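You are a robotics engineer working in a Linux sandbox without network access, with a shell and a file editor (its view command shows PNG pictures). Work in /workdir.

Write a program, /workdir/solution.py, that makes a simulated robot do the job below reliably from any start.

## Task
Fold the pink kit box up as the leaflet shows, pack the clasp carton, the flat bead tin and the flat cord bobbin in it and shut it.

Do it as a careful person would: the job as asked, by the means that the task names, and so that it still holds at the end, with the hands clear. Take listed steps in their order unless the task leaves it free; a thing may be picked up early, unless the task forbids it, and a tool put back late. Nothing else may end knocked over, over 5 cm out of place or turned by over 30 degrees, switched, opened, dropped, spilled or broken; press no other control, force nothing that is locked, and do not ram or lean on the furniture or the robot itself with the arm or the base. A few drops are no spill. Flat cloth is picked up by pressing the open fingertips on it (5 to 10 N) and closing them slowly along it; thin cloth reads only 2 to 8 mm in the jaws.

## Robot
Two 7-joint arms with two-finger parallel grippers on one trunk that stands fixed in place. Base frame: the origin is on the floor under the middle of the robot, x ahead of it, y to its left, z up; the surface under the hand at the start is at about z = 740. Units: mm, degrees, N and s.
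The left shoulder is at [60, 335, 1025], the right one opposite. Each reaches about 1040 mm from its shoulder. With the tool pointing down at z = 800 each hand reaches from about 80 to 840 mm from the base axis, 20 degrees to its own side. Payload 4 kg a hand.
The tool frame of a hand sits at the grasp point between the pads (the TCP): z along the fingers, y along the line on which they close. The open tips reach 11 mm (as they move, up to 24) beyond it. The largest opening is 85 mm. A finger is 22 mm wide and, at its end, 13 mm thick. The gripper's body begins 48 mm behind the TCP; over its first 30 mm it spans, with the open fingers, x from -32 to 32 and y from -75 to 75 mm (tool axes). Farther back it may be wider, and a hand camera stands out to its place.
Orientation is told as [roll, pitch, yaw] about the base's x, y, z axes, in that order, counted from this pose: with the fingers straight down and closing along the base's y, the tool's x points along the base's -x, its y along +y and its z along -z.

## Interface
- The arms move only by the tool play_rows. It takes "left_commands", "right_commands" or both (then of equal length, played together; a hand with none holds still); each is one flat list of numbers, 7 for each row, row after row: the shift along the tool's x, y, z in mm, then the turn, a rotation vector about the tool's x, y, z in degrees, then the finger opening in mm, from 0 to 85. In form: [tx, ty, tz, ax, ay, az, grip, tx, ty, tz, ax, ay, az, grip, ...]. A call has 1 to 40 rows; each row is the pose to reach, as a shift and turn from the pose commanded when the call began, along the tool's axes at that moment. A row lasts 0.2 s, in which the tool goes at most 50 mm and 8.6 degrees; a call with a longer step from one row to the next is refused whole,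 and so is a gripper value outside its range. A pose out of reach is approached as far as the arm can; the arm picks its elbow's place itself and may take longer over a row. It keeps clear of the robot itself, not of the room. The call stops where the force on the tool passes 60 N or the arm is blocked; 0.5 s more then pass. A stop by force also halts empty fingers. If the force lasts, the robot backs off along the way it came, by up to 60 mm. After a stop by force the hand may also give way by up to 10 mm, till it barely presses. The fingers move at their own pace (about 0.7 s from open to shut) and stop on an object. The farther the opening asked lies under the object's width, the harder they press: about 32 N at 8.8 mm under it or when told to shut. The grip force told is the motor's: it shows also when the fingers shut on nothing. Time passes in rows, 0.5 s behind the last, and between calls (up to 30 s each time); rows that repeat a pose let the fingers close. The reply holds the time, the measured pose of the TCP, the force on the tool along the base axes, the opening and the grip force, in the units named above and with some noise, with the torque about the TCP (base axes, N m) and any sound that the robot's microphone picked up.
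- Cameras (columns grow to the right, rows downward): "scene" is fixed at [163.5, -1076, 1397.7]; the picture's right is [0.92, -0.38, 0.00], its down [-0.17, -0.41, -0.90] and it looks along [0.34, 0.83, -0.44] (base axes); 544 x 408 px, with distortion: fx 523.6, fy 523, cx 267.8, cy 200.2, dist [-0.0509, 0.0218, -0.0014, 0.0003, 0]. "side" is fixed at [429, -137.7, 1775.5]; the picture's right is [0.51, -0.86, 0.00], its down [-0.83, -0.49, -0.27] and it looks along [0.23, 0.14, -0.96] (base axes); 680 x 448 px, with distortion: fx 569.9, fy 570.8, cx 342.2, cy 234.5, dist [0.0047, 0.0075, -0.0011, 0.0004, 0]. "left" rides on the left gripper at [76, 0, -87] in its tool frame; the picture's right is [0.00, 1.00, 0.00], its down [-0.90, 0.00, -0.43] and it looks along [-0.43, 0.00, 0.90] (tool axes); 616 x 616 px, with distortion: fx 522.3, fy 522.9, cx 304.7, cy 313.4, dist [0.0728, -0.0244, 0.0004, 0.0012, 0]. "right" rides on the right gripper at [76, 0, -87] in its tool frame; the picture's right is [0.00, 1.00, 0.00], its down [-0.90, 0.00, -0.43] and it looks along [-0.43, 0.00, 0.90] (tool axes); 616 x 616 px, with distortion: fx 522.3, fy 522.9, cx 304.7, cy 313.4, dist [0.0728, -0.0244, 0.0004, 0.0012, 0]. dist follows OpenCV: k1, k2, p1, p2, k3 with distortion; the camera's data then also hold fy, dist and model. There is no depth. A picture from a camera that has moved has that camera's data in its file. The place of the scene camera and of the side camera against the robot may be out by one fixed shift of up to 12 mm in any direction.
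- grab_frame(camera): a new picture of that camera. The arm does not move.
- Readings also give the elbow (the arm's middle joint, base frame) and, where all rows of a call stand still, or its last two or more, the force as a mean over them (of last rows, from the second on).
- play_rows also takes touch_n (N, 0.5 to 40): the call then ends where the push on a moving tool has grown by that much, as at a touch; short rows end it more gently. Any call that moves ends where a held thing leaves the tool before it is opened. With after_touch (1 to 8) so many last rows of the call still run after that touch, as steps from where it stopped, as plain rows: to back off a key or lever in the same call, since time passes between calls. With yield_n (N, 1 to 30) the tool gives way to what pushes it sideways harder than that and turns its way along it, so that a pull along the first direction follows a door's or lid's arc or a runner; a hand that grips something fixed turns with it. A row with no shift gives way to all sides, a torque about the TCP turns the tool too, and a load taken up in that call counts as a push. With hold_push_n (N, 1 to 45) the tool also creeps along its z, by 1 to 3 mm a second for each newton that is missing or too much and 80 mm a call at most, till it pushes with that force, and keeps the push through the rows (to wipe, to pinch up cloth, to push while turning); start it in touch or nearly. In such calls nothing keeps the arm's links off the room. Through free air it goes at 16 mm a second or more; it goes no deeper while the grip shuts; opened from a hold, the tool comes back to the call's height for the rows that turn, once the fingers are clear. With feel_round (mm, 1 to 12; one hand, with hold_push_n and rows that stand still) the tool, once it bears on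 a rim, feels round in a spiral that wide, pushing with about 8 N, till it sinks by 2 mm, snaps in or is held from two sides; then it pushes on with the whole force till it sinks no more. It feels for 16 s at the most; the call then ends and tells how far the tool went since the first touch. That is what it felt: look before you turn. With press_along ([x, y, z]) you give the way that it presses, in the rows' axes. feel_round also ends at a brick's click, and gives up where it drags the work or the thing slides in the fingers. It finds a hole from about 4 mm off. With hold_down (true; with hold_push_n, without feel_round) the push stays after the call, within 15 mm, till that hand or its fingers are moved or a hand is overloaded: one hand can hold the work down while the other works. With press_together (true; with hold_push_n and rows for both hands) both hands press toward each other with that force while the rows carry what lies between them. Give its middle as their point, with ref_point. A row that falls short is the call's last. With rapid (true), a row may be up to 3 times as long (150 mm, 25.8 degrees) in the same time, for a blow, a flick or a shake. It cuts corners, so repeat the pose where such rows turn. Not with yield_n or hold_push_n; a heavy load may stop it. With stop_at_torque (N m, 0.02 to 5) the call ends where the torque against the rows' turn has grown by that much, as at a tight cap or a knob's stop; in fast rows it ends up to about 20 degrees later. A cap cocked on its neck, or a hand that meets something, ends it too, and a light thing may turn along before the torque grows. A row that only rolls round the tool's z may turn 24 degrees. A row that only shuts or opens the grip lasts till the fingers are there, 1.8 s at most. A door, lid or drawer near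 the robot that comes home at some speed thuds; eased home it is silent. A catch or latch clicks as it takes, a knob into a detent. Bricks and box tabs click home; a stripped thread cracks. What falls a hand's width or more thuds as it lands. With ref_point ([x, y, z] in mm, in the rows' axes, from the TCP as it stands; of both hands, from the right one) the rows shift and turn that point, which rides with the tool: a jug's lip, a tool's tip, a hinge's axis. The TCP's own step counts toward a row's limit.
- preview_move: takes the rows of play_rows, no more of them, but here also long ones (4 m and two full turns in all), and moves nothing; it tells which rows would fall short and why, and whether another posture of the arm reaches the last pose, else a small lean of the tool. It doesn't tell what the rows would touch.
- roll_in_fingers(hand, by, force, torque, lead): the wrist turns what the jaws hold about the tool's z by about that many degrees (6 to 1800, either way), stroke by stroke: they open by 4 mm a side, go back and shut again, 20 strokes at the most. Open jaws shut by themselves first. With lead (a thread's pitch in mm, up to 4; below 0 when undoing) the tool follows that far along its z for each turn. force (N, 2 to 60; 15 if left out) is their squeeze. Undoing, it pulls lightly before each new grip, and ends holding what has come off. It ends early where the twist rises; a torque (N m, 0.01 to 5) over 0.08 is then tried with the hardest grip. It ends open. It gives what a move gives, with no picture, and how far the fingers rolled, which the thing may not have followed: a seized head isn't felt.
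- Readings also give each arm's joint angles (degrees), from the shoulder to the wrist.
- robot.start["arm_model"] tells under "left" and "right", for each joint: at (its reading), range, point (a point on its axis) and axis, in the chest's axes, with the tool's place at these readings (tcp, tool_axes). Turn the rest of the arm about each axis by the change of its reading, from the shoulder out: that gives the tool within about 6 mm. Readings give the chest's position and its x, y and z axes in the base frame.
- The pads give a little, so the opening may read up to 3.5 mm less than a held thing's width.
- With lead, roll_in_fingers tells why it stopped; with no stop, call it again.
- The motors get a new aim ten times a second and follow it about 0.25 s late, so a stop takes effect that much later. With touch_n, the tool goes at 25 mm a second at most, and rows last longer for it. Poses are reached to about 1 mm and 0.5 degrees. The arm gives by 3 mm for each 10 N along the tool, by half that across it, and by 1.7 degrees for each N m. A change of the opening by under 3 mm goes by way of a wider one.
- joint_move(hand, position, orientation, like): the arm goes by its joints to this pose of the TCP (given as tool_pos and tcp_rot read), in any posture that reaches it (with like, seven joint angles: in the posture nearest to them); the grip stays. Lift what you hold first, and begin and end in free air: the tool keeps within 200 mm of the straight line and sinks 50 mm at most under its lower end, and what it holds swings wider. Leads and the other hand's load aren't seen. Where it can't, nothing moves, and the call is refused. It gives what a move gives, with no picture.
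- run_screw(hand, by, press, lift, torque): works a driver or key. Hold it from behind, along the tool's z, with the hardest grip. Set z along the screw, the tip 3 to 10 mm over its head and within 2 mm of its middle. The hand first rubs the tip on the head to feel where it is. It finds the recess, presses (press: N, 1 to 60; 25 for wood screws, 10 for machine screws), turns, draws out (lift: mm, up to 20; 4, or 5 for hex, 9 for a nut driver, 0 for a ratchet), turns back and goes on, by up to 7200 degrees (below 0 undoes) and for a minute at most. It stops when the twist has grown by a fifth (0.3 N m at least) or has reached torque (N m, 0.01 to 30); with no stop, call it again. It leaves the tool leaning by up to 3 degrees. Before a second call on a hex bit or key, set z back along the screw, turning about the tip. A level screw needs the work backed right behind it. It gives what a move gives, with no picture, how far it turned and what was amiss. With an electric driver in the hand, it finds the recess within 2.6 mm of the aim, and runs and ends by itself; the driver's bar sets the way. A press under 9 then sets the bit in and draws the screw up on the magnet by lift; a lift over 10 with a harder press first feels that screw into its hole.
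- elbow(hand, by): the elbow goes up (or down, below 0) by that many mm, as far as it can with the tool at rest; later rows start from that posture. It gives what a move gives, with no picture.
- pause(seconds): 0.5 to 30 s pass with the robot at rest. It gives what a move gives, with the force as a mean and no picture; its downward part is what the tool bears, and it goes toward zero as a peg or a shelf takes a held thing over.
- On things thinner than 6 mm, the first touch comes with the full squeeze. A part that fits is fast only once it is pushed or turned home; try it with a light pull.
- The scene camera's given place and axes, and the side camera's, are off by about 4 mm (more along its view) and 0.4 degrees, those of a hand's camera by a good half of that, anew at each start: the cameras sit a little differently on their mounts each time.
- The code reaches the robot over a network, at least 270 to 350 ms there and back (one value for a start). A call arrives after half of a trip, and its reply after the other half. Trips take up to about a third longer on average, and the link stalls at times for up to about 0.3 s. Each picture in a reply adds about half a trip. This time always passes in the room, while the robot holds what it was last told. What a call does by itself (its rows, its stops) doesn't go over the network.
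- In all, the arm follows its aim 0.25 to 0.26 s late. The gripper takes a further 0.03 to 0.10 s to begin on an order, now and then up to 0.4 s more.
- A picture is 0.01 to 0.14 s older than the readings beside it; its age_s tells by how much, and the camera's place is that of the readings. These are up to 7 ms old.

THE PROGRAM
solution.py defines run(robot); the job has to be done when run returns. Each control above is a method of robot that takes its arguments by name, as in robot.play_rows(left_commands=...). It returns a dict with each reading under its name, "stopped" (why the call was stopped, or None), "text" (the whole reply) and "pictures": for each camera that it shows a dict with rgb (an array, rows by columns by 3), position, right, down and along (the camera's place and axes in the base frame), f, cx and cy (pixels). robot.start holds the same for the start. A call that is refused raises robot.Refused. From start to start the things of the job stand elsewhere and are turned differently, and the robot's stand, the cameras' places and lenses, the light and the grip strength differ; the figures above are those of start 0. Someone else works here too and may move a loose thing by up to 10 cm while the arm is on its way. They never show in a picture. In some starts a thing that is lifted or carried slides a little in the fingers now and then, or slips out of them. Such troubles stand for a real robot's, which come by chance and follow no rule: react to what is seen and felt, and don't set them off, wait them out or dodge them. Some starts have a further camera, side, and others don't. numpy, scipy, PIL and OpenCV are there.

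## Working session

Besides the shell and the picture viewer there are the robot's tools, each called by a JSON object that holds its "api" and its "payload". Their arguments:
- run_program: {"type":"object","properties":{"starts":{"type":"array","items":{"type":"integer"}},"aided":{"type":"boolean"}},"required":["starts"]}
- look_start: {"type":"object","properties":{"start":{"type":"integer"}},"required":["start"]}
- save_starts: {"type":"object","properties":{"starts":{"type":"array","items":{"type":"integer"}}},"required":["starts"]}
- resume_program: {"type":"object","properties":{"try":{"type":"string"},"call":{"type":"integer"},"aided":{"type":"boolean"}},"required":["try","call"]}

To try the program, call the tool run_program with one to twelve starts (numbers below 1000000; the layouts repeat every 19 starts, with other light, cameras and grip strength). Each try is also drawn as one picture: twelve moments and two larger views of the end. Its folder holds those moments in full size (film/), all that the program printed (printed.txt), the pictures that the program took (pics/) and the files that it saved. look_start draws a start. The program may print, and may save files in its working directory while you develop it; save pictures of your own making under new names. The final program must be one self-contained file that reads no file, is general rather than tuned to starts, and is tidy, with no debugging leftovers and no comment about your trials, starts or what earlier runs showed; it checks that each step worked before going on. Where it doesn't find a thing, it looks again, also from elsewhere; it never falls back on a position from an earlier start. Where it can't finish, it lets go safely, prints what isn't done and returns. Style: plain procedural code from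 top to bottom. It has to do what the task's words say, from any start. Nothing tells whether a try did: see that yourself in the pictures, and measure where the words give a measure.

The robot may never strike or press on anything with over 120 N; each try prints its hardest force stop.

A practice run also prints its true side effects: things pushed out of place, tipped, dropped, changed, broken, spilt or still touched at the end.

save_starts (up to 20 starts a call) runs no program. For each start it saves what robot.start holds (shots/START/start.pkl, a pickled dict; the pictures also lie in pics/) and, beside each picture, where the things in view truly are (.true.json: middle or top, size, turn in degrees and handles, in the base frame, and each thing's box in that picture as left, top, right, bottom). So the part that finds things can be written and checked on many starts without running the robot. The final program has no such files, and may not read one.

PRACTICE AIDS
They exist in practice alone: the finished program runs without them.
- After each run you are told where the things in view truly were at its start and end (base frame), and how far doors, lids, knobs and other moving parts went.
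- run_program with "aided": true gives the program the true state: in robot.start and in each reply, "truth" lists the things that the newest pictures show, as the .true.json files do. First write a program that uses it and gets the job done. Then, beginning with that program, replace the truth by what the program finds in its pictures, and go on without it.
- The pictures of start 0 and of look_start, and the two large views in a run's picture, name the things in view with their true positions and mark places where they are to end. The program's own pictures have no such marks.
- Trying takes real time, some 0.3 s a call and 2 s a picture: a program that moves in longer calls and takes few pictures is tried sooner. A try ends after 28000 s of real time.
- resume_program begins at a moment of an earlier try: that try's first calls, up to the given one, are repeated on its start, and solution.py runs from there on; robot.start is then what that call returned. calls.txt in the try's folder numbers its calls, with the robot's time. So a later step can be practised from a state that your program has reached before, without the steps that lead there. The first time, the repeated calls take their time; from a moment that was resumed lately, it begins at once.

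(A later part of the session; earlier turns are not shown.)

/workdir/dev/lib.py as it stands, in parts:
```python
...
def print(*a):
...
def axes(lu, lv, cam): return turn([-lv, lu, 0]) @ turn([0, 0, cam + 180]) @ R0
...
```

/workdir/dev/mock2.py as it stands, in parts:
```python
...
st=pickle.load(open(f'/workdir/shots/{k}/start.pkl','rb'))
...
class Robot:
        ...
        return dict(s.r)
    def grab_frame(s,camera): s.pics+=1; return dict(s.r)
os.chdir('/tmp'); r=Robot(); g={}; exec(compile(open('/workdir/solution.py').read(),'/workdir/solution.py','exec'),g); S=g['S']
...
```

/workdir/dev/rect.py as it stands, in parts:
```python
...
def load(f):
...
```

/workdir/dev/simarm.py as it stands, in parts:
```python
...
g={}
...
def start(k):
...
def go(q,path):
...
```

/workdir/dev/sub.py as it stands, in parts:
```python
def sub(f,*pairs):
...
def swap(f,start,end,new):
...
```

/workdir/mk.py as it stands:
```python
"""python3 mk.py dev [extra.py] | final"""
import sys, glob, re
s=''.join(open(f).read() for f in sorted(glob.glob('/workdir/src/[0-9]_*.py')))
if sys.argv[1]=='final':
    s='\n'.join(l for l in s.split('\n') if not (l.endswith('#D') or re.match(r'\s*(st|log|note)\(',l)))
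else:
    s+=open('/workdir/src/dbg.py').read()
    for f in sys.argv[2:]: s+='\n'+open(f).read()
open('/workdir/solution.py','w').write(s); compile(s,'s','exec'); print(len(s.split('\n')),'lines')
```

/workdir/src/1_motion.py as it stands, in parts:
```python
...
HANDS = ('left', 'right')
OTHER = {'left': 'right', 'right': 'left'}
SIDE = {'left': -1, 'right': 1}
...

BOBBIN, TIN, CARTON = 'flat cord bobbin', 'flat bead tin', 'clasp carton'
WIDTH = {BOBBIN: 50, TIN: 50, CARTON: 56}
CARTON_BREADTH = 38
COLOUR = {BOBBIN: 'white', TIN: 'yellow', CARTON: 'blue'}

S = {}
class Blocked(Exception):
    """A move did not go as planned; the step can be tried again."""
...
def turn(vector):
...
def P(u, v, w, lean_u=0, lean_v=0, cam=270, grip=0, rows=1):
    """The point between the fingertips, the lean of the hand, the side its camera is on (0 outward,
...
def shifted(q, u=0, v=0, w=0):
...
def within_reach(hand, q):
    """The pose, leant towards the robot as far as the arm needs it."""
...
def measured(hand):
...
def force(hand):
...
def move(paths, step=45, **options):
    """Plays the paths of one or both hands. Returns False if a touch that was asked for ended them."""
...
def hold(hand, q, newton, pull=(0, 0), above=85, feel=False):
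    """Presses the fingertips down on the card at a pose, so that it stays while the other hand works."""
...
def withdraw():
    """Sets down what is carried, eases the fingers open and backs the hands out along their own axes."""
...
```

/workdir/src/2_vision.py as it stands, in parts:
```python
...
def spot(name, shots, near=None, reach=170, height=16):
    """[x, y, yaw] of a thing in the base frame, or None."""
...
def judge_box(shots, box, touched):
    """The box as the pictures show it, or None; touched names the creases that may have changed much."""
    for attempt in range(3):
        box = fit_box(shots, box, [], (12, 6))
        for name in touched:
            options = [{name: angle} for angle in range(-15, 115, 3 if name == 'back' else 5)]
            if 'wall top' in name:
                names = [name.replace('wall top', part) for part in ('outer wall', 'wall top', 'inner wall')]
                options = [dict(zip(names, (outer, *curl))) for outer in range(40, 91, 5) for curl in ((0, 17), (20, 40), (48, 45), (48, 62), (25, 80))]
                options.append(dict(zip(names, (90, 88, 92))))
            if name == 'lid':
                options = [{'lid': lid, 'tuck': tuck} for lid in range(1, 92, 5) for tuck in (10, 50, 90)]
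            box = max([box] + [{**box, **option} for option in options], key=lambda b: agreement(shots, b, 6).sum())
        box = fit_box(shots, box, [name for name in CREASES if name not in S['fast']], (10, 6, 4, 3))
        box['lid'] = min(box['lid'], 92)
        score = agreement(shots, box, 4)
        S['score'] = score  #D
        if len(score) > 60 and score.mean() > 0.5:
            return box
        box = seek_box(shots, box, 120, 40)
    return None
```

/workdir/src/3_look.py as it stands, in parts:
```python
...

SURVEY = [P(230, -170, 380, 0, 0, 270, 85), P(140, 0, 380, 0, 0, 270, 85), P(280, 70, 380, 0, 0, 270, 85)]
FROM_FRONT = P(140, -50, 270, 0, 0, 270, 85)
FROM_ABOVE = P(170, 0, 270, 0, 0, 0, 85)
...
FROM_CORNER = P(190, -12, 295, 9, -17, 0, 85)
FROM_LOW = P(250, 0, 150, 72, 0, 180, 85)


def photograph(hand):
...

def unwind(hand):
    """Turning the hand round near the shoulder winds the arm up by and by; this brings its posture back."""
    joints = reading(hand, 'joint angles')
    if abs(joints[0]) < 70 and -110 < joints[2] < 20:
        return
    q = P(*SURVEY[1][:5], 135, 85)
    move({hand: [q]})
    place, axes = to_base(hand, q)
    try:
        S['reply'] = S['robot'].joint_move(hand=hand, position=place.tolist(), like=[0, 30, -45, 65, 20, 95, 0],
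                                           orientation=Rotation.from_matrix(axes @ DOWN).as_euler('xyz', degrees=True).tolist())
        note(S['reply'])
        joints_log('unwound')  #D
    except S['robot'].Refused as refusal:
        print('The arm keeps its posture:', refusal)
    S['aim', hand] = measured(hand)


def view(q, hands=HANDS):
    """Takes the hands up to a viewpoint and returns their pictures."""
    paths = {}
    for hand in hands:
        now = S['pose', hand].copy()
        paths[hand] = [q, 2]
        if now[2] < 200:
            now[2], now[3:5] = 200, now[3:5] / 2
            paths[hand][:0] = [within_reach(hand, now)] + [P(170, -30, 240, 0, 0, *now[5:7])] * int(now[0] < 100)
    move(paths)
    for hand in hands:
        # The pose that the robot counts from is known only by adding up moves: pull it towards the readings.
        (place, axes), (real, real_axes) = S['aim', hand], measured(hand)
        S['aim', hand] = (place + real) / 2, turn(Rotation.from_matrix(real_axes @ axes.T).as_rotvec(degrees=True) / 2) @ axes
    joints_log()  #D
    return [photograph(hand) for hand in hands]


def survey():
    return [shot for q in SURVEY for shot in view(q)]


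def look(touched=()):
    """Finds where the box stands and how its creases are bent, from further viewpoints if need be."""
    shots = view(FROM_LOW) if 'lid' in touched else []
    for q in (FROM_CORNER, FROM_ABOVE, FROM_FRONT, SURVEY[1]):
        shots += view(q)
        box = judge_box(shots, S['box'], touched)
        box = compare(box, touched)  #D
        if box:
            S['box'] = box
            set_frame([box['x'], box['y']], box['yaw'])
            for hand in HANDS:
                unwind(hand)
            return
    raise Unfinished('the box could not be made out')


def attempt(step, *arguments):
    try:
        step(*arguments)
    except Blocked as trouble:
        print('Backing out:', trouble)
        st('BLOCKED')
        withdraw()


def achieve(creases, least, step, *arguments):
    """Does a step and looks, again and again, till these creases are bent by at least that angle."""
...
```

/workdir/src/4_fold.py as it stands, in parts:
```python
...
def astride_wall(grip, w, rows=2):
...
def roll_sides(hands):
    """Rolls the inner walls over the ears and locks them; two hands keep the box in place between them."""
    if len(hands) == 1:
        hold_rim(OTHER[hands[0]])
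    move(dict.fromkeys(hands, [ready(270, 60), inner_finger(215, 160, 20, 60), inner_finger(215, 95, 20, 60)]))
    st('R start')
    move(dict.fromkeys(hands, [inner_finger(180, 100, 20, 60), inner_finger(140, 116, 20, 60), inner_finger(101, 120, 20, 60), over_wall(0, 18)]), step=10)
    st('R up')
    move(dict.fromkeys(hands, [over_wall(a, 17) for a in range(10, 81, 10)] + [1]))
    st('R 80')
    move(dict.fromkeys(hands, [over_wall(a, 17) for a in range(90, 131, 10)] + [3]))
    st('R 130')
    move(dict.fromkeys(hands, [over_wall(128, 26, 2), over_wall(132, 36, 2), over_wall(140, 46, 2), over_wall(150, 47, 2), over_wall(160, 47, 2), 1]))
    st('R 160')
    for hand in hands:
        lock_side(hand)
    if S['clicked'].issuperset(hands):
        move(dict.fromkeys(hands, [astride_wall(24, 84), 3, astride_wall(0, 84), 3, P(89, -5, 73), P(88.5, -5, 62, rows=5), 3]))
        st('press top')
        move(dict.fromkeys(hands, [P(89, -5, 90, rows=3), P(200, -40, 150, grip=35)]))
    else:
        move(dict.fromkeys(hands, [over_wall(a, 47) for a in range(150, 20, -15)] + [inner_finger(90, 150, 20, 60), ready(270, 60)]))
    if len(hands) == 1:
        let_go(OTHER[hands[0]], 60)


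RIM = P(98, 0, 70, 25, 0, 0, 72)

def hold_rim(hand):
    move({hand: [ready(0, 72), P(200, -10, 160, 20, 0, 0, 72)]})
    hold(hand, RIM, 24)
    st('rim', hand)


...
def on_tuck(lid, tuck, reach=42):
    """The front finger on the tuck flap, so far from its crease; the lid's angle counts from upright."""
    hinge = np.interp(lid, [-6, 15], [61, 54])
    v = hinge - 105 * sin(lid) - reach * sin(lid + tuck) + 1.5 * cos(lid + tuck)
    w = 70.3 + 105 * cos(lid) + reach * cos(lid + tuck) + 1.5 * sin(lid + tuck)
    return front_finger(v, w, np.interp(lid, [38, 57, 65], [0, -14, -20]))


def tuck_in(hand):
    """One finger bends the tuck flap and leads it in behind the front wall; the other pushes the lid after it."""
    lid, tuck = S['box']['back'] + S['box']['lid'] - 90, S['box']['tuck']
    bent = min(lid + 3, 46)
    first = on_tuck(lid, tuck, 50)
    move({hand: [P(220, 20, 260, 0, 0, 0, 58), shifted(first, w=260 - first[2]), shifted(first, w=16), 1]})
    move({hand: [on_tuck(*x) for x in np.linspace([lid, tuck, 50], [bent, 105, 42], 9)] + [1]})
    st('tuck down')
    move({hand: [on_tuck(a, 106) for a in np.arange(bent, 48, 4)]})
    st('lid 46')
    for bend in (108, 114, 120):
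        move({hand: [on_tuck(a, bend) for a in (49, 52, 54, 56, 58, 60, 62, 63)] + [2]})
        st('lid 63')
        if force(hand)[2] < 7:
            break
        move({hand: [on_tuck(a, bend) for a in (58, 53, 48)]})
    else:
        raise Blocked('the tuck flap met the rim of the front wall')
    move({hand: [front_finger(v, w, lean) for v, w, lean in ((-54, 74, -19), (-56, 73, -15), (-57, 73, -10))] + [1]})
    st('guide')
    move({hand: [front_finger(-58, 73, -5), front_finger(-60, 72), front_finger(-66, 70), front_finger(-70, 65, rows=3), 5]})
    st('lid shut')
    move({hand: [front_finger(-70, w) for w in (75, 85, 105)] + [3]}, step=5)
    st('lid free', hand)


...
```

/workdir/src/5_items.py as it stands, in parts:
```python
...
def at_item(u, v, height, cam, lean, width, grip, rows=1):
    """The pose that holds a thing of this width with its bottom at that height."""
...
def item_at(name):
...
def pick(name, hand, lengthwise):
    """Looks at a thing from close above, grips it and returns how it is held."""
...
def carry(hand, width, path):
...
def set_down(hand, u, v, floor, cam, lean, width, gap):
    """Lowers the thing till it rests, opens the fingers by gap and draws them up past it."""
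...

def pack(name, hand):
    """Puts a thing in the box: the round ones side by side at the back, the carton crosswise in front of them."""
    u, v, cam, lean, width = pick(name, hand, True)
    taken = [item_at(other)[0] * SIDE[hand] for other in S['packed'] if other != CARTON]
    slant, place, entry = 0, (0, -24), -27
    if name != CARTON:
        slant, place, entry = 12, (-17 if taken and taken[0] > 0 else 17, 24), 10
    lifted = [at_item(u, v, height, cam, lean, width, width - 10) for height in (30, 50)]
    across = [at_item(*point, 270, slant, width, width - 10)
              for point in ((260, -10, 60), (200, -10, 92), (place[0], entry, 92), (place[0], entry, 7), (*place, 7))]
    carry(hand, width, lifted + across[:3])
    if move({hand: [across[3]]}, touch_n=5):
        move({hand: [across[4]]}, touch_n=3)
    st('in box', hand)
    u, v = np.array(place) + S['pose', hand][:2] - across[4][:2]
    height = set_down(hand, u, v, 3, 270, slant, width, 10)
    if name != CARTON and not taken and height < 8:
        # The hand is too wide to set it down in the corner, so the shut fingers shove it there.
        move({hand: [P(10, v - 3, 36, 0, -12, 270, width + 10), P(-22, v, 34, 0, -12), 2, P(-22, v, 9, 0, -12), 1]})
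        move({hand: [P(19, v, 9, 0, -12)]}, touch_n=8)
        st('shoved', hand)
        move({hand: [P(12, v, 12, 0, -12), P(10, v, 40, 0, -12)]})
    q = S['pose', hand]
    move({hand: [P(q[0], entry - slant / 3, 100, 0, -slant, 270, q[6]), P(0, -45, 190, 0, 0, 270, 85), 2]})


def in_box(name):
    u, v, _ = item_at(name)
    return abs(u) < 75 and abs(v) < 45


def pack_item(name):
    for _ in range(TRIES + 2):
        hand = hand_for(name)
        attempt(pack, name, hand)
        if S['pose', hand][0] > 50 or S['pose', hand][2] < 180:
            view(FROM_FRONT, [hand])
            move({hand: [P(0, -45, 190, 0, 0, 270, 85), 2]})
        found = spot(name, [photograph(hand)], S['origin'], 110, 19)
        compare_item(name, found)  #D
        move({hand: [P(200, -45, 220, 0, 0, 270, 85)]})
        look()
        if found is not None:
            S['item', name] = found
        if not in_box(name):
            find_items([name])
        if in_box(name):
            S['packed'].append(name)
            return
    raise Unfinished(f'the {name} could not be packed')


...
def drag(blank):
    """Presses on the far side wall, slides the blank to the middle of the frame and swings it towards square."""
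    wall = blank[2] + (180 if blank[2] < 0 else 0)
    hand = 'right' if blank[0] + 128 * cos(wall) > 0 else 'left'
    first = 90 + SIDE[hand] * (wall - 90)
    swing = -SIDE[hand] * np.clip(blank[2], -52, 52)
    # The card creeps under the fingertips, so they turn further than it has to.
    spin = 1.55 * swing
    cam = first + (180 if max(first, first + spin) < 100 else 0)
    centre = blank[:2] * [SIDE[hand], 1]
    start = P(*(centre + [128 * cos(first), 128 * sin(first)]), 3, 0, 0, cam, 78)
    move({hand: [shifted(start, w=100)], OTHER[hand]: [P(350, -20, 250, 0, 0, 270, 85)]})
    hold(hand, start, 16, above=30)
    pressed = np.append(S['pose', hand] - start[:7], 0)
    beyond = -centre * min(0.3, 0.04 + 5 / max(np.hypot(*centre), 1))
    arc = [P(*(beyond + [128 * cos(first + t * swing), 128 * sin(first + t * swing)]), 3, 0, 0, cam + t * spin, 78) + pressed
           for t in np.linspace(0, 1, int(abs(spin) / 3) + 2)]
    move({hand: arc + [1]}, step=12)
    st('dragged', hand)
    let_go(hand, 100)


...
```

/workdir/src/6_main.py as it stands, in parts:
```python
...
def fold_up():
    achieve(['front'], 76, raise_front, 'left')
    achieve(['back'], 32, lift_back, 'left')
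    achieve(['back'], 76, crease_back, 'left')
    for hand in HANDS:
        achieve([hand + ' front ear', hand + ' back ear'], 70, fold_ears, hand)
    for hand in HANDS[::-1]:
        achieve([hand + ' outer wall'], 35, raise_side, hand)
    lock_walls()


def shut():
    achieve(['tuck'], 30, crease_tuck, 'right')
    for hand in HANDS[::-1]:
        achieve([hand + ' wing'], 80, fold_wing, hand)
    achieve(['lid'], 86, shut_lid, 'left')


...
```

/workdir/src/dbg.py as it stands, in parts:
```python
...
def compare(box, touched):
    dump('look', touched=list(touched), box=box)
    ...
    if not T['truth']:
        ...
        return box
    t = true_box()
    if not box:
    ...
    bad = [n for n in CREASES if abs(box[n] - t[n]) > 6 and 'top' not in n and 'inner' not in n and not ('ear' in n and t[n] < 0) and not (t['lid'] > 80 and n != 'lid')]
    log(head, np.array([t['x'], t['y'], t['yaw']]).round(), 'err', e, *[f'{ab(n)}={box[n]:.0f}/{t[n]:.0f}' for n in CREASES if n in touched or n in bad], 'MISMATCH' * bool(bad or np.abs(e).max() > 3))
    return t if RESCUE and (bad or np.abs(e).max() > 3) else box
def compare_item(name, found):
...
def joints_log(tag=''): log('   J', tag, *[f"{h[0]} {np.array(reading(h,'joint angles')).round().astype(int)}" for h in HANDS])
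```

```bash
cd /workdir && cat > /tmp/t5.py <<'E'
import sys; sys.path.insert(0,'/workdir/dev')
from simarm import *
import cv2
SV=[P(230,-100,320,0,14,270,85),P(140,0,380,0,0,270,85),P(280,70,380,0,0,270,85)]
for k in (8,18,9,17,14,12,7):
    q=start(k)
    for p in SV[:2]: print(k,go(q,[p]))
q=start(8)
def cover(SV):
    xs,ys=np.meshgrid(np.arange(200,1000,10.),np.arange(-620,621,10.),indexing='ij')
    pts=np.stack([xs,ys,756+0*xs],-1); tot=np.zeros(xs.shape)
    for p in SV:
        for h in ('left','right'):
            pl,ax=g['to_base'](h,p); c=pl+ax@[76,0,-87]; A=ax@np.array([[0,1,0],[-.9,0,-.43],[-.43,0,.9]]).T
            l=(pts-c)@A; x,y=l[...,0]/l[...,2],l[...,1]/l[...,2]
            tot+=(abs(x)<.56)&(abs(y)<.56)&~((y>.115)&(abs(x)>.28))
    return tot
a,b=cover(g['SURVEY']),cover(SV)
for i in range(0,70,3): print(200+10*i,''.join(' 123456'[int(x)] for x in a[i,::3]),'|',''.join(' 123456'[int(x)] for x in b[i,::3]))
for k in range(19):
    TR={t['name']:t for f in glob.glob(f'/workdir/shots/{k}/pics/*.true.json') for t in json.load(open(f))['things']}
    print(k,[ (int(TR[n]['centre'][0]),int(TR[n]['centre'][1]),int(b[int((TR[n]['centre'][0]-200)/10)+np.array([-3,0,3,0]),int((TR[n]['centre'][1]+620)/10)+np.array([0,3,0,-3])].min())) for n in g['WIDTH']])
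E
python3 /tmp/t5.py
```

```text
8 [-17.  22. -44.  83.   9.  94. 153.] min2=22  | [-23.  26. -58.  82.  14.  95. 146.] min2=26 
8 [  1.  28. -42.  60.  19.  98. 143.] min2=22  | [ -3.  31. -54.  60.  25.  99. 138.] min2=26 
18 [-13.  21. -38.  83.   7.  94. 155.] min2=21  | [-30.  37. -80.  82.  26. 100. 132.] min2=34 
18 [  3.  27. -37.  60.  16.  97. 145.] min2=21  | [ -8.  38. -73.  60.  37. 104. 130.] min2=37 
9 [-11.  20. -34.  83.   6.  93. 156.] min2=19  | [-19.  23. -48.  83.  10.  94. 151.] min2=18 
9 [  5.  27. -34.  60.  15.  97. 146.] min2=20  | [ -0.  29. -46.  60.  21.  98. 141.] min2=23 
17 [-11.  20. -36.  83.   6.  93. 156.] min2=16  | [-23.  25. -55.  83.  13.  95. 147.] min2=25 
17 [  4.  27. -35.  60.  15.  97. 145.] min2=21  | [ -3.  31. -52.  60.  24.  99. 139.] min2=26 
14 [ -9.  20. -32.  83.   5.  93. 157.] min2=16  | [-15.  21. -41.  83.   8.  94. 154.] min2=15 
14 [  6.  26. -32.  61.  14.  97. 146.] min2=20  | [  2.  28. -40.  60.  18.  97. 144.] min2=22 
12 [ -6.  19. -27.  83.   3.  93. 159.] min2=19  | [ 13.  17.  -1.  84.  -3.  93. 167.] min2=14 
12 [  8.  26. -27.  61.  11.  96. 148.] min2=19  | [ 22.  23.  -2.  61.   1.  95. 156.] min2=17 
7 [ -6.  19. -28.  83.   4.  93. 159.] min2=19  | [-30.  36. -79.  82.  25. 100. 132.] min2=36 
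7 [  8.  26. -28.  61.  12.  96. 148.] min2=19  | [ -8.  37. -72.  60.  37. 104. 130.] min2=36 
200                                            |                                           
230       111111111111111111111111111111       |       111111111111111 11111111111111      
260       1111111111111111111111111111111      |       111111111111111 11111111111111      
290      11111111111111112111111111111111      |       111111111111111111111111111111      
320      11111111111111112111111111111111      |       111111111111111111111111111111      
350      11111111111111122111111111111111      |       111111111111111111111111111111      
380      111111111111111221111111111111111     |       1111111111111111111111111111111     
410     1111122222222233444322222222211111     |       1112222222223333332222222221111     
440     1111122222222233444322222222221111     |       1112222222223333332222222222111     
470     2222333333333344444443333333332222     |     1222333333333343343443333333332221    
500     22223333333334454444433333333322221    |     1111233333333433222333333333321111    
530     22223333333334454454433333333322222    |     11112333333334332233333333333211111   
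560     11113333333334432233433333333321111    |     11112333333334332233333333333221111   
590    111123333333334432233443333333321111    |    111122333333334332233343333333221111   
620    111123333333344433234443333333321111    |    111122333333344333233343333333221111   
650    1111233333333444333344433333333211111   |    1111223333333443333334433333332211111  
680    1111233333333444333344433333333221111   |    1111223333333443333334433333332221111  
710   11112233333333444333344443333333321111   |   11112223333333443333334443333332221111  
740   11111122233333333224233333333222211111   |   11111111122222222224222222222111111111  
770   11111122233333333224233333333222211111   |   11111111122222222224222222222111111111  
800        22223333332222212233333322221       |        11112222221112211122222211111      
830        22223333332222212233333322221       |        11112222221112211122222211111      
860       122223333332222212233333322221       |       111112222221112211122222211111      
890       122223333332222222233333332221       |       111112222221112211122222221111      
0 [(714, 315, 1), (783, -52, 1), (720, -357, 1)]
1 [(580, 248, 3), (666, -213, 3), (748, -319, 1)]
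2 [(518, 296, 3), (475, -295, 2), (641, -303, 3)]
3 [(576, 147, 3), (709, -220, 2), (596, -345, 2)]
4 [(658, 294, 3), (603, -129, 3), (778, -283, 1)]
5 [(755, 236, 2), (611, -175, 3), (715, -235, 2)]
6 [(674, 368, 2), (664, -226, 3), (642, -368, 2)]
7 [(802, 137, 1), (610, -256, 3), (737, -338, 1)]
8 [(659, 308, 3), (572, -312, 3), (824, -261, 2)]
9 [(802, 279, 2), (632, -271, 3), (801, -266, 2)]
10 [(584, 289, 3), (599, -291, 3), (636, -222, 3)]
11 [(698, 255, 2), (673, -277, 3), (757, -361, 1)]
12 [(644, 102, 3), (609, -382, 1), (753, -335, 1)]
13 [(590, 268, 3), (766, -217, 2), (644, -313, 3)]
14 [(691, 421, 1), (685, -89, 3), (546, -122, 3)]
15 [(671, 327, 3), (702, -77, 2), (707, -230, 2)]
16 [(697, 232, 2), (768, -211, 2), (594, -298, 3)]
17 [(565, 328, 3), (506, -265, 3), (690, -198, 2)]
18 [(652, 243, 3), (619, -238, 3), (706, -337, 1)]
```

```bash
cd /workdir && for s in 39 40 41 45 47 52 55 56; do echo "== $s"; grep -B4 -E "^  rim" runs/047_start$s/log.txt | grep -E "hold|rim" | cut -c1-75 | head -9 | tr '\n' ';'; echo; done; sed -n '345,357p' runs/047_start39/calls.txt; grep -h dragged runs/047*/log.txt | cut -c1-80
```

```text
== 39
    hold [ 1.6 -3.3 11.9];    hold [ 2.4 -1.4 16.9];    hold [ 0.9 -2.7 21.4];    hold [ 0.9 -2.6 21.2];  rim #350 t999 | r [100.9  -3.5  64.6] F[ 1 -3 21] g72.0 | lid=6 llw=93 rl;    hold [ 0.3 -0.2 12.9];    hold [ 0.3 -0.5 17.4];    hold [ 1.6 -0.2 20.3];    hold [ 0.8 -1.9 24.5];
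== 40
    hold [ 0.7  0.7 10.9];    hold [ 0.5 -1.  19.3];    hold [ 0.3 -1.4 22.3];  rim #326 t929 | r [99.2 -0.7 66.8] F[ 0 -1 22] g74.3 | llw=94 rlw=91 tf=5;
== 41
    hold [-0.   0.6 10.5];    hold [ 0.8 -1.7 19.7];    hold [ 0.1 -1.2 22.1];  rim #362 t1051 | r [99.8 -0.8 67.2] F[ 0 -1 22] g74.2 | llw=91 rlw=90 tf=;
== 45
    hold [-0.3 -0.3 11.8];    hold [ 0.4 -0.7 16.3];    hold [ 0.9 -1.6 21.1];    hold [ 0.  -0.6 22.2];  rim #381 t1059 | r [99.  -1.1 68.5] F[ 0 -1 22] g77.2 | lid=6 llw=91 rlw=;
== 47
    hold [-0.1 -0.1 10.7];    hold [ 0.3 -0.1 19.1];    hold [-0.3 -1.4 21. ];    hold [ 1.2 -1.6 22.3];  rim #332 t930 | r [98.  -0.5 67.8] F[ 1 -2 22] g74.6 | llw=93 rlw=92 tf=5;    hold [ 0.7  0.2 12.9];    hold [-0.8 -0.  18. ];    hold [ 0.3 -1.7 22. ];  rim #352 t980 | r [98.  -0.2 68.5] F[ 0 -2 22] g74.8 | bw=91 box [ 0 -1  ;
== 52
    hold [-1.2 -1.1 13.2];    hold [ 0.2 -0.9 17.9];    hold [ 0.5 -2.1 20.6];    hold [ 0.9 -1.1 21.8];  rim #349 t970 | r [97.2 -2.4 68.2] F[ 1 -1 22] g74.0 | llw=95 rlw=92 tf=5;
== 55
    hold [ 0.2 -0.3 11.7];    hold [-0.6 -0.6 18.3];    hold [ 0.3 -2.3 24.4];  rim #348 t962 | r [98.2 -1.7 67.9] F[ 0 -2 24] g74.5 | llw=93 rlw=91 tf=5;
== 56
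    hold [ 1.  -0.1 10.9];    hold [ 1.2 -0.8 18. ];    hold [ 0.9 -1.2 20.8];    hold [ 0.1 -0.8 22.5];  rim #314 t867 | r [99.4 -0.4 67.1] F[ 0 -1 22] g74.7 | llw=92 rlw=90 tf=5;
345 990.4 s play_rows
346 992.7 s play_rows
347 994.9 s play_rows
348 996.4 s play_rows
349 997.9 s play_rows
350 999.4 s play_rows
351 1002.2 s play_rows
352 1005.1 s play_rows
353 1008.9 s play_rows
354 1011.0 s play_rows
355 1012.3 s play_rows
356 1014.7 s play_rows
357 1016.5 s play_rows
  dragged #44 t102 | r [118.8   2.    1.9] F[-1  5 17] g79.9 |  box [ 1 15  1] -
  dragged #54 t124 | l [126.8  -0.3   2.2] F[-2  4 13] g79.8 |  box [0 7 1] 0 t0
  dragged #42 t94 | l [124.3   9.7   1.9] F[-1  6 18] g80.5 |  box [0 8 1] -6 t0
  dragged #52 t116 | l [127.9   0.4   2.2] F[-1  3 11] g80.0 |  box [-1  4  1] -
  dragged #31 t85 | r [115.4   8.    2.4] F[-3  4 12] g80.6 |  box [-4  4  1] 0 
  dragged #41 t101 | l [127.   -3.8   2.1] F[-2  4 14] g82.6 |  box [-10  31   1
  dragged #53 t125 | l [125.6  -3.1   2.2] F[-1  4 12] g82.3 |  box [ 1 12  1] 3
  dragged #65 t148 | r [128.2   0.3   2. ] F[ 0  3 12] g82.4 |  box [-1  8  2] 0
  dragged #41 t104 | l [122.8  -4.2   2. ] F[-3  4 15] g80.3 |  box [-5 20  2] 0
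  dragged #52 t125 | r [127.6  -1.3   2.2] F[-2  5 11] g80.1 |  box [-2  6  1] -
  dragged #30 t85 | r [-136.4    1.1    0.6] F[3 0 8] g84.0 |  box [24 -6  1] -3
  dragged #41 t103 | l [117.7   1.2   1.1] F[-3  2 10] g79.7 |  box [-5  8  1] -
  dragged #61 t142 | r [130.4   7.    2. ] F[-3  5 13] g80.5 |  box [12  4  2] 8
  dragged #71 t163 | r [122.8   0.3   2.2] F[-2  4 11] g80.0 |  box [1 6 1] 0 t0
  dragged #39 t86 | r [119.3   1.8   1.6] F[-1  2 10] g79.7 |  box [4 6 1] -1 t0
```

```bash
cd /workdir && cat > /tmp/ed.py <<'E'
exec(open('/workdir/dev/sub.py').read())
sub('3_look.py',
"SURVEY = [P(230, -170, 380, 0, 0, 270, 85),", "SURVEY = [P(230, -100, 320, 0, 14, 270, 85),",
"    q = P(*SURVEY[1][:5], 135, 85)\n", "    q = P(220, 0, 340, 0, 0, 135, 85)\n")
swap('3_look.py','def view(','def survey','''def go_up_to(q, hands):
    """Lifts the hands clear, the outer one first, each to its own side, and takes them to a pose."""
    paths = {}
    for hand in sorted(hands, key=lambda hand: -S['pose', hand][0]):
        now = S['pose', hand].copy()
        if now[2] < 200 or now[0] < 100:
            now[2], now[3:5] = max(now[2], 200), now[3:5] / 2
            move({hand: [within_reach(hand, now)] + [P(170, -30, 240, 0, 0, *now[5:7])] * int(now[0] < 100)})
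        paths[hand] = [q, 2]
        if abs(now[5] - q[5]) > 100:
            # The cameras swing round, so the hands keep well apart.
            halfway = (S['pose', hand] + q[:7]) / 2
            paths[hand].insert(0, [max(halfway[0], 210), *halfway[1:]])
    move(paths)


def view(q, hands=HANDS):
    """Takes the hands to a viewpoint, or as near to it as they get, and returns their pictures."""
    if not attempt(go_up_to, q, hands):
        for hand in hands:
            attempt(unwind, hand)
            attempt(go_up_to, q, [hand])
    for hand in hands:
        # The pose that the robot counts from is known only by adding up moves: pull it towards the readings.
        (place, axes), (real, real_axes) = S['aim', hand], measured(hand)
        S['aim', hand] = (place + real) / 2, turn(Rotation.from_matrix(real_axes @ axes.T).as_rotvec(degrees=True) / 2) @ axes
    joints_log()  #D
    return [photograph(hand) for hand in hands]


''')
sub('3_look.py',
"""    for q in (FROM_CORNER, FROM_ABOVE, FROM_FRONT, SURVEY[1]):
""","""    shots += view(FROM_ABOVE) if touched else []
    for q in (FROM_FRONT, FROM_CORNER, SURVEY[1]):
""",
"""                unwind(hand)
            return
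""","""                attempt(unwind, hand)
            return
""",
"""    try:
        step(*arguments)
    except Blocked as trouble:
        print('Backing out:', trouble)
        st('BLOCKED')
        withdraw()
""","""    \"\"\"Does a step; if it is blocked, backs out of it and returns False.\"\"\"
    try:
        step(*arguments)
    except Blocked as trouble:
        print('Backing out:', trouble)
        st('BLOCKED')
        withdraw()
        return False
    return True
""")
sub('2_vision.py',"        box['lid'] = min(box['lid'], 92)\n","        box.update({name: min(box[name], 92) for name in ('front', 'back', 'lid')})\n")
sub('6_main.py',
"""        achieve([hand + ' front ear', hand + ' back ear'], 70, fold_ears, hand)
""","""        ears = [hand + ' front ear', hand + ' back ear']
        achieve(ears, 70, fold_ears, hand)
        S['fast'].update(ears)
""",
"""        achieve([hand + ' wing'], 80, fold_wing, hand)
""","""        achieve([hand + ' wing'], 80, fold_wing, hand)
        S['fast'].add(hand + ' wing')
""")
sub('1_motion.py',
"""BOBBIN, TIN, CARTON = 'flat cord bobbin', 'flat bead tin', 'clasp carton'
WIDTH = {BOBBIN: 50, TIN: 50, CARTON: 56}""","""CARTON, TIN, BOBBIN = 'clasp carton', 'flat bead tin', 'flat cord bobbin'
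WIDTH = {CARTON: 56, TIN: 50, BOBBIN: 50}""",
"COLOUR = {BOBBIN: 'white', TIN: 'yellow', CARTON: 'blue'}","COLOUR = {CARTON: 'blue', TIN: 'yellow', BOBBIN: 'white'}")
sub('4_fold.py',
"""        move(dict.fromkeys(hands, [astride_wall(24, 84), 3, astride_wall(0, 84), 3, P(89, -5, 73), P(88.5, -5, 62, rows=5), 3]))
        st('press top')
        move(dict.fromkeys(hands, [P(89, -5, 90, rows=3), P(200, -40, 150, grip=35)]))
""","""        move(dict.fromkeys(hands, [P(90, -5, 30, grip=28), 2, P(90, -10, 86, grip=28, rows=4), 2]))
        st('risen')
        move(dict.fromkeys(hands, [P(89, -10, 86), 3, P(89, -10, 73), P(88.5, -10, 62, rows=5), 3]))
        st('press top')
        move(dict.fromkeys(hands, [P(89, -10, 92, rows=4), 1, P(200, -40, 150, rows=5)]))
""",
"RIM = P(98, 0, 70, 25, 0, 0, 72)","RIM = P(96.5, 0, 68.5, 21, 0, 0, 72)",
"    hold(hand, RIM, 24)\n","    hold(hand, RIM, 24, (-3, 0))\n",
"    hinge = np.interp(lid, [-6, 15], [61, 54])","    hinge = np.interp(lid, [-6, 15], [61, 56])",
"""    st('lid 46')
    for bend in (108, 114, 120):
""","""    st('lid 46')
    for bend in (108, 114, 120):
        if force(OTHER[hand])[2] < 10:
            raise Blocked('the holding hand slid off the side wall')
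""",
"""        if force(hand)[2] < 7:
            break
""","""        if force(hand)[2] < 7 and force(hand)[1] > -4.5:
            break
""",
"raise Blocked('the tuck flap met the rim of the front wall')","raise Blocked('the tuck flap did not pass behind the front wall')")
swap('5_items.py','def pack(name','def in_box','''def pack(name, hand):
    """Puts a thing in the box: the carton crosswise at the front, the round ones side by side behind it."""
    u, v, cam, lean, width = pick(name, hand, True)
    taken = [item_at(other)[0] * SIDE[hand] for other in S['packed'] if other != CARTON]
    slant, place, entry = 0, (0, -27), -27
    if name != CARTON:
        slant, place, entry = 12, (-17 if taken and taken[0] > 0 else 17, 24), 10
    lifted = [at_item(u, v, height, cam, lean, width, width - 10) for height in (30, 50)]
    across = [at_item(*point, 270, slant, width, width - 10)
              for point in ((260, -10, 60), (200, -10, 92), (place[0], entry, 92), (*place, 28), (*place, 7))]
    carry(hand, width, lifted + across[:3])
    move({hand: across[3:]}, touch_n=4)
    st('in box', hand)
    u, v = np.array(place) + S['pose', hand][:2] - across[4][:2]
    height = set_down(hand, u, v, 3, 270, slant, width, 10)
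    if name != CARTON and not taken and height < 8:
        # The hand is too wide to set it down in the corner, so the shut fingers shove it there.
        move({hand: [P(10, v - 3, 36, 0, -12, 270, width + 10), P(-22, v, 34, 0, -12), 2, P(-22, v, 9, 0, -12), 1]})
        move({hand: [P(19, v, 9, 0, -12)]}, touch_n=8)
        st('shoved', hand)
        move({hand: [P(12, v, 12, 0, -12), P(10, v, 40, 0, -12)]})
    q = S['pose', hand]
    move({hand: [P(q[0], entry - slant / 3, 100, 0, -slant, 270, q[6]), shifted(INTO_BOX, w=-10)]})


''')
sub('5_items.py',
"""        if S['pose', hand][0] > 50 or S['pose', hand][2] < 180:
            view(FROM_FRONT, [hand])
            move({hand: [P(0, -45, 190, 0, 0, 270, 85), 2]})
        found = spot(name, [photograph(hand)], S['origin'], 110, 19)
        compare_item(name, found)  #D
        move({hand: [P(200, -45, 220, 0, 0, 270, 85)]})
        look()
""","""        found = spot(name, view(INTO_BOX, [hand]), S['origin'], 110, 19)
        compare_item(name, found)  #D
        look()
""")
sub('3_look.py',"FROM_LOW = P(250, 0, 150, 72, 0, 180, 85)\n","FROM_LOW = P(250, 0, 150, 72, 0, 180, 85)\nINTO_BOX = P(0, -45, 205, 0, 0, 270, 85)\n",
"""        if now[2] < 200 or now[0] < 100:
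            now[2], now[3:5] = max(now[2], 200), now[3:5] / 2
            move({hand: [within_reach(hand, now)] + [P(170, -30, 240, 0, 0, *now[5:7])] * int(now[0] < 100)})
""","""        across = now[0] < min(100, q[0] - 50)
        if now[2] < 200 or across:
            now[2], now[3:5] = max(now[2], 200), now[3:5] / 2
            move({hand: [within_reach(hand, now)] + [P(170, -30, 240, 0, 0, *now[5:7])] * int(across)})
""")
sub('5_items.py',"shifted(INTO_BOX, w=-10)]","INTO_BOX]")
E
python3 /tmp/ed.py && python3 mk.py dev && python3 dev/mock2.py 8 && python3 dev/mock2.py 14 | tail -3
```

```text
1392 lines
  put clasp carton [ 670. -340.]
  put flat cord bobbin [600. 350.]
  put clasp carton [443.  20.]
  put flat bead tin [494.   3.]
  put flat cord bobbin [494.  37.]
Backing out: the tuck flap did not pass behind the front wall
Done: the box is folded, packed and shut.
8 ok 308 calls 80 pics 901 s
  put clasp carton [ 600. -310.]
  put flat bead tin [ 520. -370.]Traceback (most recent call last):
  File "/workdir/dev/mock2.py", line 44, in <module>
    g['run'](r); print(k,'ok',r.n,'calls',r.pics,'pics',round(r.r['time']),'s')
    ~~~~~~~~^^^
  File "/workdir/solution.py", line 1390, in run
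    def run(robot): _run(Spy(robot))
                    ~~~~^^^^^^^^^^^^
  File "/workdir/solution.py", line 1314, in run
    fold_up()
    ~~~~~~~^^
  File "/workdir/solution.py", line 1289, in fold_up
    achieve(['front'], 76, raise_front, 'left')
    ~~~~~~~^^^^^^^^^^^^^^^^^^^^^^^^^^^^^^^^^^^^
  File "/workdir/solution.py", line 661, in achieve
    look(creases)
    ~~~~^^^^^^^^^
  File "/workdir/solution.py", line 639, in look
    attempt(unwind, hand)
    ~~~~~~~^^^^^^^^^^^^^^
  File "/workdir/solution.py", line 647, in attempt
    step(*arguments)
    ~~~~^^^^^^^^^^^^
  File "/workdir/solution.py", line 583, in unwind
    S['reply'] = S['robot'].joint_move(hand=hand, position=place.tolist(), like=[0, 30, -45, 65, 20, 95, 0],
                 ~~~~~~~~~~~~~~~~~~~~~^^^^^^^^^^^^^^^^^^^^^^^^^^^^^^^^^^^^^^^^^^^^^^^^^^^^^^^^^^^^^^^^^^^^^^
                                       orientation=Rotation.from_matrix(axes @ DOWN).as_euler('xyz', degrees=True).tolist())
                                       ^^^^^^^^^^^^^^^^^^^^^^^^^^^^^^^^^^^^^^^^^^^^^^^^^^^^^^^^^^^^^^^^^^^^^^^^^^^^^^^^^^^^^
TypeError: 'NoneType' object is not callable
```

```bash
cd /workdir && cat > /tmp/ed.py <<'E'
exec(open('/workdir/dev/sub.py').read())
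sub('3_look.py',
"INTO_BOX = P(0, -45, 205, 0, 0, 270, 85)\n","INTO_BOX = P(0, -45, 205, 0, 0, 270, 85)\nOUT_OF_THE_WAY = P(240, -20, 260, 0, 0, 270, 85)\n",
"""            for hand in HANDS:
                attempt(unwind, hand)
            return
""","""            attempt(go_up_to, OUT_OF_THE_WAY, HANDS)
            for hand in HANDS:
                attempt(unwind, hand)
            return
""")
sub('5_items.py',"OTHER[hand]: [P(350, -20, 250, 0, 0, 270, 85)]","OTHER[hand]: [shifted(OUT_OF_THE_WAY, u=110)]")
sub('dbg.py',"if n in touched or n in bad], 'MISMATCH'","if n in touched or n in bad or (n == 'back' and 'lid' in touched)], 'MISMATCH'")
E
python3 /tmp/ed.py && sed -i 's/    def grab_frame(s,camera): s.pics+=1/    def joint_move(s,**k): return dict(s.r)\n    def grab_frame(s,camera): s.pics+=1/' dev/mock2.py && python3 mk.py dev && python3 dev/mock2.py 14 | tail -2
```

```text
1394 lines
Done: the box is folded, packed and shut.
14 ok 351 calls 80 pics 1058 s
```

{"api": "run_program", "payload": {"starts": [46,50,39,42,43,44,48,49,51,54], "aided": true}}

```text
start 46: the program ran to its end; ended at 1282 s after 509 calls; force stops 0; side effects: none; picture: runs/048_start46/film.png
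truly, at the start (base frame, mm): pink kit box middle [535.0, -21.0, 741.0], turned -72.0 degrees; clasp carton middle [824.0, -261.0, 748.0], turned -53.0 degrees; pink kit box inside top [539.0, -20.0, 743.0], turned -72.0 degrees; flat bead tin middle [572.0, -312.0, 748.0], turned 43.0 degrees; flat cord bobbin middle [659.0, 308.0, 748.0], turned -132.0 degrees; pink kit box right inner wall middle [598.0, -214.0, 741.0], turned to 0.0 degrees (shut 90.0, open 0.0); pink kit box right wall top middle [586.0, -179.0, 741.0], turned to 0.0 degrees (shut 90.0, open 0.0); pink kit box right front ear middle [487.0, -156.0, 741.0], turned to -0.0 degrees (shut 90.0, open 0.0); pink kit box right outer wall middle [575.0, -143.0, 741.0], turned to -0.0 degrees (shut 90.0, open 0.0); pink kit box left inner wall middle [473.0, 172.0, 741.0], turned to 0.0 degrees (shut 90.0, open 0.0); pink kit box left wall top middle [484.0, 137.0, 741.0], turned to 0.0 degrees (shut 90.0, open 0.0); pink kit box left outer wall middle [496.0, 101.0, 741.0], turned to -0.0 degrees (shut 90.0, open 0.0); pink kit box left back ear middle [583.0, 114.0, 741.0], turned to 0.0 degrees (shut 90.0, open 0.0); pink kit box right back ear middle [653.0, -102.0, 741.0], turned to 0.0 degrees (shut 90.0, open 0.0); pink kit box left front ear middle [417.0, 61.0, 741.0], turned to -0.0 degrees (shut 90.0, open 0.0); pink kit box front wall middle [451.0, -48.0, 741.0], turned to 0.0 degrees (shut 90.0, open 0.0)
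truly, at the end (base frame, mm): pink kit box middle [476.0, 22.0, 741.0], turned -91.0 degrees; clasp carton middle [450.0, 23.0, 751.0], turned 89.0 degrees; pink kit box inside top [480.0, 22.0, 743.0], turned -91.0 degrees; flat bead tin middle [499.0, -32.0, 751.0], turned 41.0 degrees; flat cord bobbin middle [503.0, 36.0, 751.0], turned -134.0 degrees; pink kit box right wall top middle [474.0, -68.0, 811.0], turned to 86.8 degrees (shut 90.0, open 0.0); pink kit box left wall top middle [477.0, 112.0, 811.0], turned to 84.5 degrees (shut 90.0, open 0.0); pink kit box right outer wall middle [474.0, -72.0, 776.0], turned to 89.6 degrees (shut 90.0, open 0.0); pink kit box right front ear middle [441.0, -68.0, 777.0], turned to 89.6 degrees (shut 90.0, open 0.0); pink kit box right lid wing middle [479.0, -59.0, 783.0], turned to 91.9 degrees (shut 90.0, open 0.0); pink kit box right inner wall middle [474.0, -65.0, 777.0], turned to 92.6 degrees (shut 90.0, open 0.0); pink kit box left outer wall middle [477.0, 115.0, 776.0], turned to 89.6 degrees (shut 90.0, open 0.0); pink kit box left front ear middle [444.0, 112.0, 777.0], turned to 89.4 degrees (shut 90.0, open 0.0); pink kit box left lid wing middle [482.0, 103.0, 783.0], turned to 91.8 degrees (shut 90.0, open 0.0); pink kit box right back ear middle [505.0, -69.0, 775.0], turned to 89.5 degrees (shut 90.0, open 0.0); pink kit box left inner wall middle [477.0, 108.0, 777.0], turned to 94.9 degrees (shut 90.0, open 0.0)
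truly, parts that move: pink kit box right inner wall turns from 90 (shut) to 0 (open) degrees: 0 at the start, 0 to 109.5 on the way, 92.6 at the end; pink kit box right wall top turns from 90 (shut) to 0 (open) degrees: 0 at the start, -1 to 92.8 on the way, 86.8 at the end; pink kit box right front ear turns from 90 (shut) to 0 (open) degrees: -0 at the start, -27.9 to 163.7 on the way, 89.6 at the end; pink kit box right outer wall turns from 90 (shut) to 0 (open) degrees: -0 at the start, -1.1 to 90.6 on the way, 89.6 at the end; pink kit box left inner wall turns from 90 (shut) to 0 (open) degrees: 0 at the start, -0.1 to 108.7 on the way, 94.9 at the end; pink kit box left wall top turns from 90 (shut) to 0 (open) degrees: 0 at the start, -1 to 92.8 on the way, 84.5 at the end; pink kit box left outer wall turns from 90 (shut) to 0 (open) degrees: -0 at the start, -1 to 90.7 on the way, 89.6 at the end; pink kit box left back ear turns from 90 (shut) to 0 (open) degrees: 0 at the start, -26.1 to 161.6 on the way, 89.5 at the end
Backing out: the edge of the card slid off the finger
Backing out: the edge of the card slid off the finger
Done: the box is folded, packed and shut.

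start 50: the program ran to its end; ended at 1102 s after 424 calls; force stops 0; side effects: none; picture: runs/048_start50/film.png
truly, at the start (base frame, mm): pink kit box middle [454.0, -139.0, 741.0], turned -91.0 degrees; clasp carton middle [753.0, -335.0, 748.0], turned 72.0 degrees; pink kit box inside top [458.0, -139.0, 743.0], turned -91.0 degrees; flat bead tin middle [609.0, -382.0, 748.0], turned -41.0 degrees; flat cord bobbin middle [644.0, 102.0, 748.0], turned -70.0 degrees; pink kit box left front ear middle [369.0, -24.0, 741.0], turned to -0.0 degrees (shut 90.0, open 0.0); pink kit box right inner wall middle [451.0, -342.0, 741.0], turned to 0.0 degrees (shut 90.0, open 0.0); pink kit box left outer wall middle [456.0, -11.0, 741.0], turned to -0.0 degrees (shut 90.0, open 0.0); pink kit box left wall top middle [457.0, 26.0, 741.0], turned to 0.0 degrees (shut 90.0, open 0.0); pink kit box left inner wall middle [458.0, 64.0, 741.0], turned to 0.0 degrees (shut 90.0, open 0.0); pink kit box right wall top middle [451.0, -305.0, 741.0], turned to 0.0 degrees (shut 90.0, open 0.0); pink kit box right outer wall middle [452.0, -267.0, 741.0], turned to -0.0 degrees (shut 90.0, open 0.0); pink kit box front wall middle [366.0, -138.0, 741.0], turned to -0.0 degrees (shut 90.0, open 0.0); pink kit box right back ear middle [539.0, -255.0, 741.0], turned to 0.0 degrees (shut 90.0, open 0.0); pink kit box left back ear middle [543.0, -27.0, 741.0], turned to 0.0 degrees (shut 90.0, open 0.0); pink kit box right front ear middle [365.0, -252.0, 741.0], turned to -0.0 degrees (shut 90.0, open 0.0)
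truly, at the end (base frame, mm): pink kit box middle [471.0, 21.0, 741.0], turned -90.0 degrees; clasp carton middle [444.0, 21.0, 751.0], turned 90.0 degrees; pink kit box inside top [475.0, 21.0, 743.0], turned -90.0 degrees; flat bead tin middle [499.0, -32.0, 751.0], turned -38.0 degrees; flat cord bobbin middle [497.0, 38.0, 751.0], turned -70.0 degrees; pink kit box right wall top middle [471.0, -70.0, 811.0], turned to 88.4 degrees (shut 90.0, open 0.0); pink kit box left wall top middle [472.0, 111.0, 811.0], turned to 87.5 degrees (shut 90.0, open 0.0); pink kit box right outer wall middle [471.0, -73.0, 776.0], turned to 89.6 degrees (shut 90.0, open 0.0); pink kit box right front ear middle [437.0, -69.0, 777.0], turned to 89.4 degrees (shut 90.0, open 0.0); pink kit box right lid wing middle [478.0, -61.0, 783.0], turned to 91.0 degrees (shut 90.0, open 0.0); pink kit box right inner wall middle [471.0, -66.0, 777.0], turned to 91.0 degrees (shut 90.0, open 0.0); pink kit box left outer wall middle [472.0, 114.0, 776.0], turned to 89.6 degrees (shut 90.0, open 0.0); pink kit box left front ear middle [439.0, 111.0, 777.0], turned to 89.4 degrees (shut 90.0, open 0.0); pink kit box left lid wing middle [479.0, 102.0, 783.0], turned to 90.2 degrees (shut 90.0, open 0.0); pink kit box right back ear middle [503.0, -70.0, 776.0], turned to 89.4 degrees (shut 90.0, open 0.0); pink kit box left inner wall middle [472.0, 107.0, 777.0], turned to 91.9 degrees (shut 90.0, open 0.0)
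truly, parts that move: pink kit box left front ear turns from 90 (shut) to 0 (open) degrees: -0 at the start, -27.9 to 161.2 on the way, 89.4 at the end; pink kit box right inner wall turns from 90 (shut) to 0 (open) degrees: 0 at the start, 0 to 109.6 on the way, 91 at the end; pink kit box left outer wall turns from 90 (shut) to 0 (open) degrees: -0 at the start, -1 to 90.6 on the way, 89.6 at the end; pink kit box left wall top turns from 90 (shut) to 0 (open) degrees: 0 at the start, -1 to 94.2 on the way, 87.5 at the end; pink kit box left inner wall turns from 90 (shut) to 0 (open) degrees: 0 at the start, -0.1 to 110.3 on the way, 91.9 at the end; pink kit box right wall top turns from 90 (shut) to 0 (open) degrees: 0 at the start, -1.1 to 94.6 on the way, 88.4 at the end; pink kit box right outer wall turns from 90 (shut) to 0 (open) degrees: -0 at the start, -0.9 to 90.6 on the way, 89.6 at the end; pink kit box front wall turns from 90 (shut) to 0 (open) degrees: -0 at the start, -0 to 147.1 on the way, 84.4 at the end
Done: the box is folded, packed and shut.

start 39: the program ran to its end; ended at 1253 s after 469 calls; force stops 0; side effects: none; picture: runs/048_start39/film.png
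truly, at the start (base frame, mm): pink kit box middle [501.0, -43.0, 741.0], turned -77.0 degrees; clasp carton middle [748.0, -319.0, 748.0], turned -55.0 degrees; pink kit box inside top [505.0, -42.0, 743.0], turned -77.0 degrees; flat bead tin middle [666.0, -213.0, 748.0], turned -24.0 degrees; flat cord bobbin middle [580.0, 248.0, 748.0], turned -78.0 degrees; pink kit box right inner wall middle [546.0, -241.0, 741.0], turned to 0.0 degrees (shut 90.0, open 0.0); pink kit box right wall top middle [538.0, -204.0, 741.0], turned to 0.0 degrees (shut 90.0, open 0.0); pink kit box left inner wall middle [456.0, 156.0, 741.0], turned to 0.0 degrees (shut 90.0, open 0.0); pink kit box left wall top middle [464.0, 119.0, 741.0], turned to 0.0 degrees (shut 90.0, open 0.0); pink kit box right outer wall middle [529.0, -167.0, 741.0], turned to -0.0 degrees (shut 90.0, open 0.0); pink kit box left back ear middle [561.0, 88.0, 741.0], turned to 0.0 degrees (shut 90.0, open 0.0); pink kit box left outer wall middle [473.0, 82.0, 741.0], turned to -0.0 degrees (shut 90.0, open 0.0); pink kit box right front ear middle [441.0, -173.0, 741.0], turned to -0.0 degrees (shut 90.0, open 0.0); pink kit box left lid wing middle [648.0, 101.0, 741.0], turned to 0.0 degrees (shut 90.0, open 0.0); pink kit box right back ear middle [611.0, -134.0, 741.0], turned to 0.0 degrees (shut 90.0, open 0.0); pink kit box left front ear middle [391.0, 49.0, 741.0], turned to -0.0 degrees (shut 90.0, open 0.0)
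truly, at the end (base frame, mm): pink kit box middle [478.0, 22.0, 741.0], turned -89.0 degrees; clasp carton middle [453.0, 21.0, 751.0], turned 91.0 degrees; pink kit box inside top [482.0, 22.0, 743.0], turned -89.0 degrees; flat bead tin middle [506.0, -35.0, 751.0], turned -21.0 degrees; flat cord bobbin middle [503.0, 37.0, 751.0], turned -75.0 degrees; pink kit box left wall top middle [477.0, 112.0, 811.0], turned to 86.5 degrees (shut 90.0, open 0.0); pink kit box right wall top middle [479.0, -68.0, 811.0], turned to 88.2 degrees (shut 90.0, open 0.0); pink kit box left outer wall middle [477.0, 115.0, 776.0], turned to 89.6 degrees (shut 90.0, open 0.0); pink kit box right outer wall middle [479.0, -72.0, 776.0], turned to 89.6 degrees (shut 90.0, open 0.0); pink kit box left front ear middle [444.0, 112.0, 777.0], turned to 89.4 degrees (shut 90.0, open 0.0); pink kit box right lid wing middle [481.0, -60.0, 783.0], turned to 89.5 degrees (shut 90.0, open 0.0); pink kit box left lid wing middle [479.0, 103.0, 783.0], turned to 91.6 degrees (shut 90.0, open 0.0); pink kit box right front ear middle [446.0, -69.0, 777.0], turned to 89.6 degrees (shut 90.0, open 0.0); pink kit box left inner wall middle [477.0, 108.0, 777.0], turned to 92.9 degrees (shut 90.0, open 0.0); pink kit box right inner wall middle [479.0, -65.0, 777.0], turned to 91.2 degrees (shut 90.0, open 0.0); pink kit box right back ear middle [509.0, -68.0, 774.0], turned to 89.5 degrees (shut 90.0, open 0.0)
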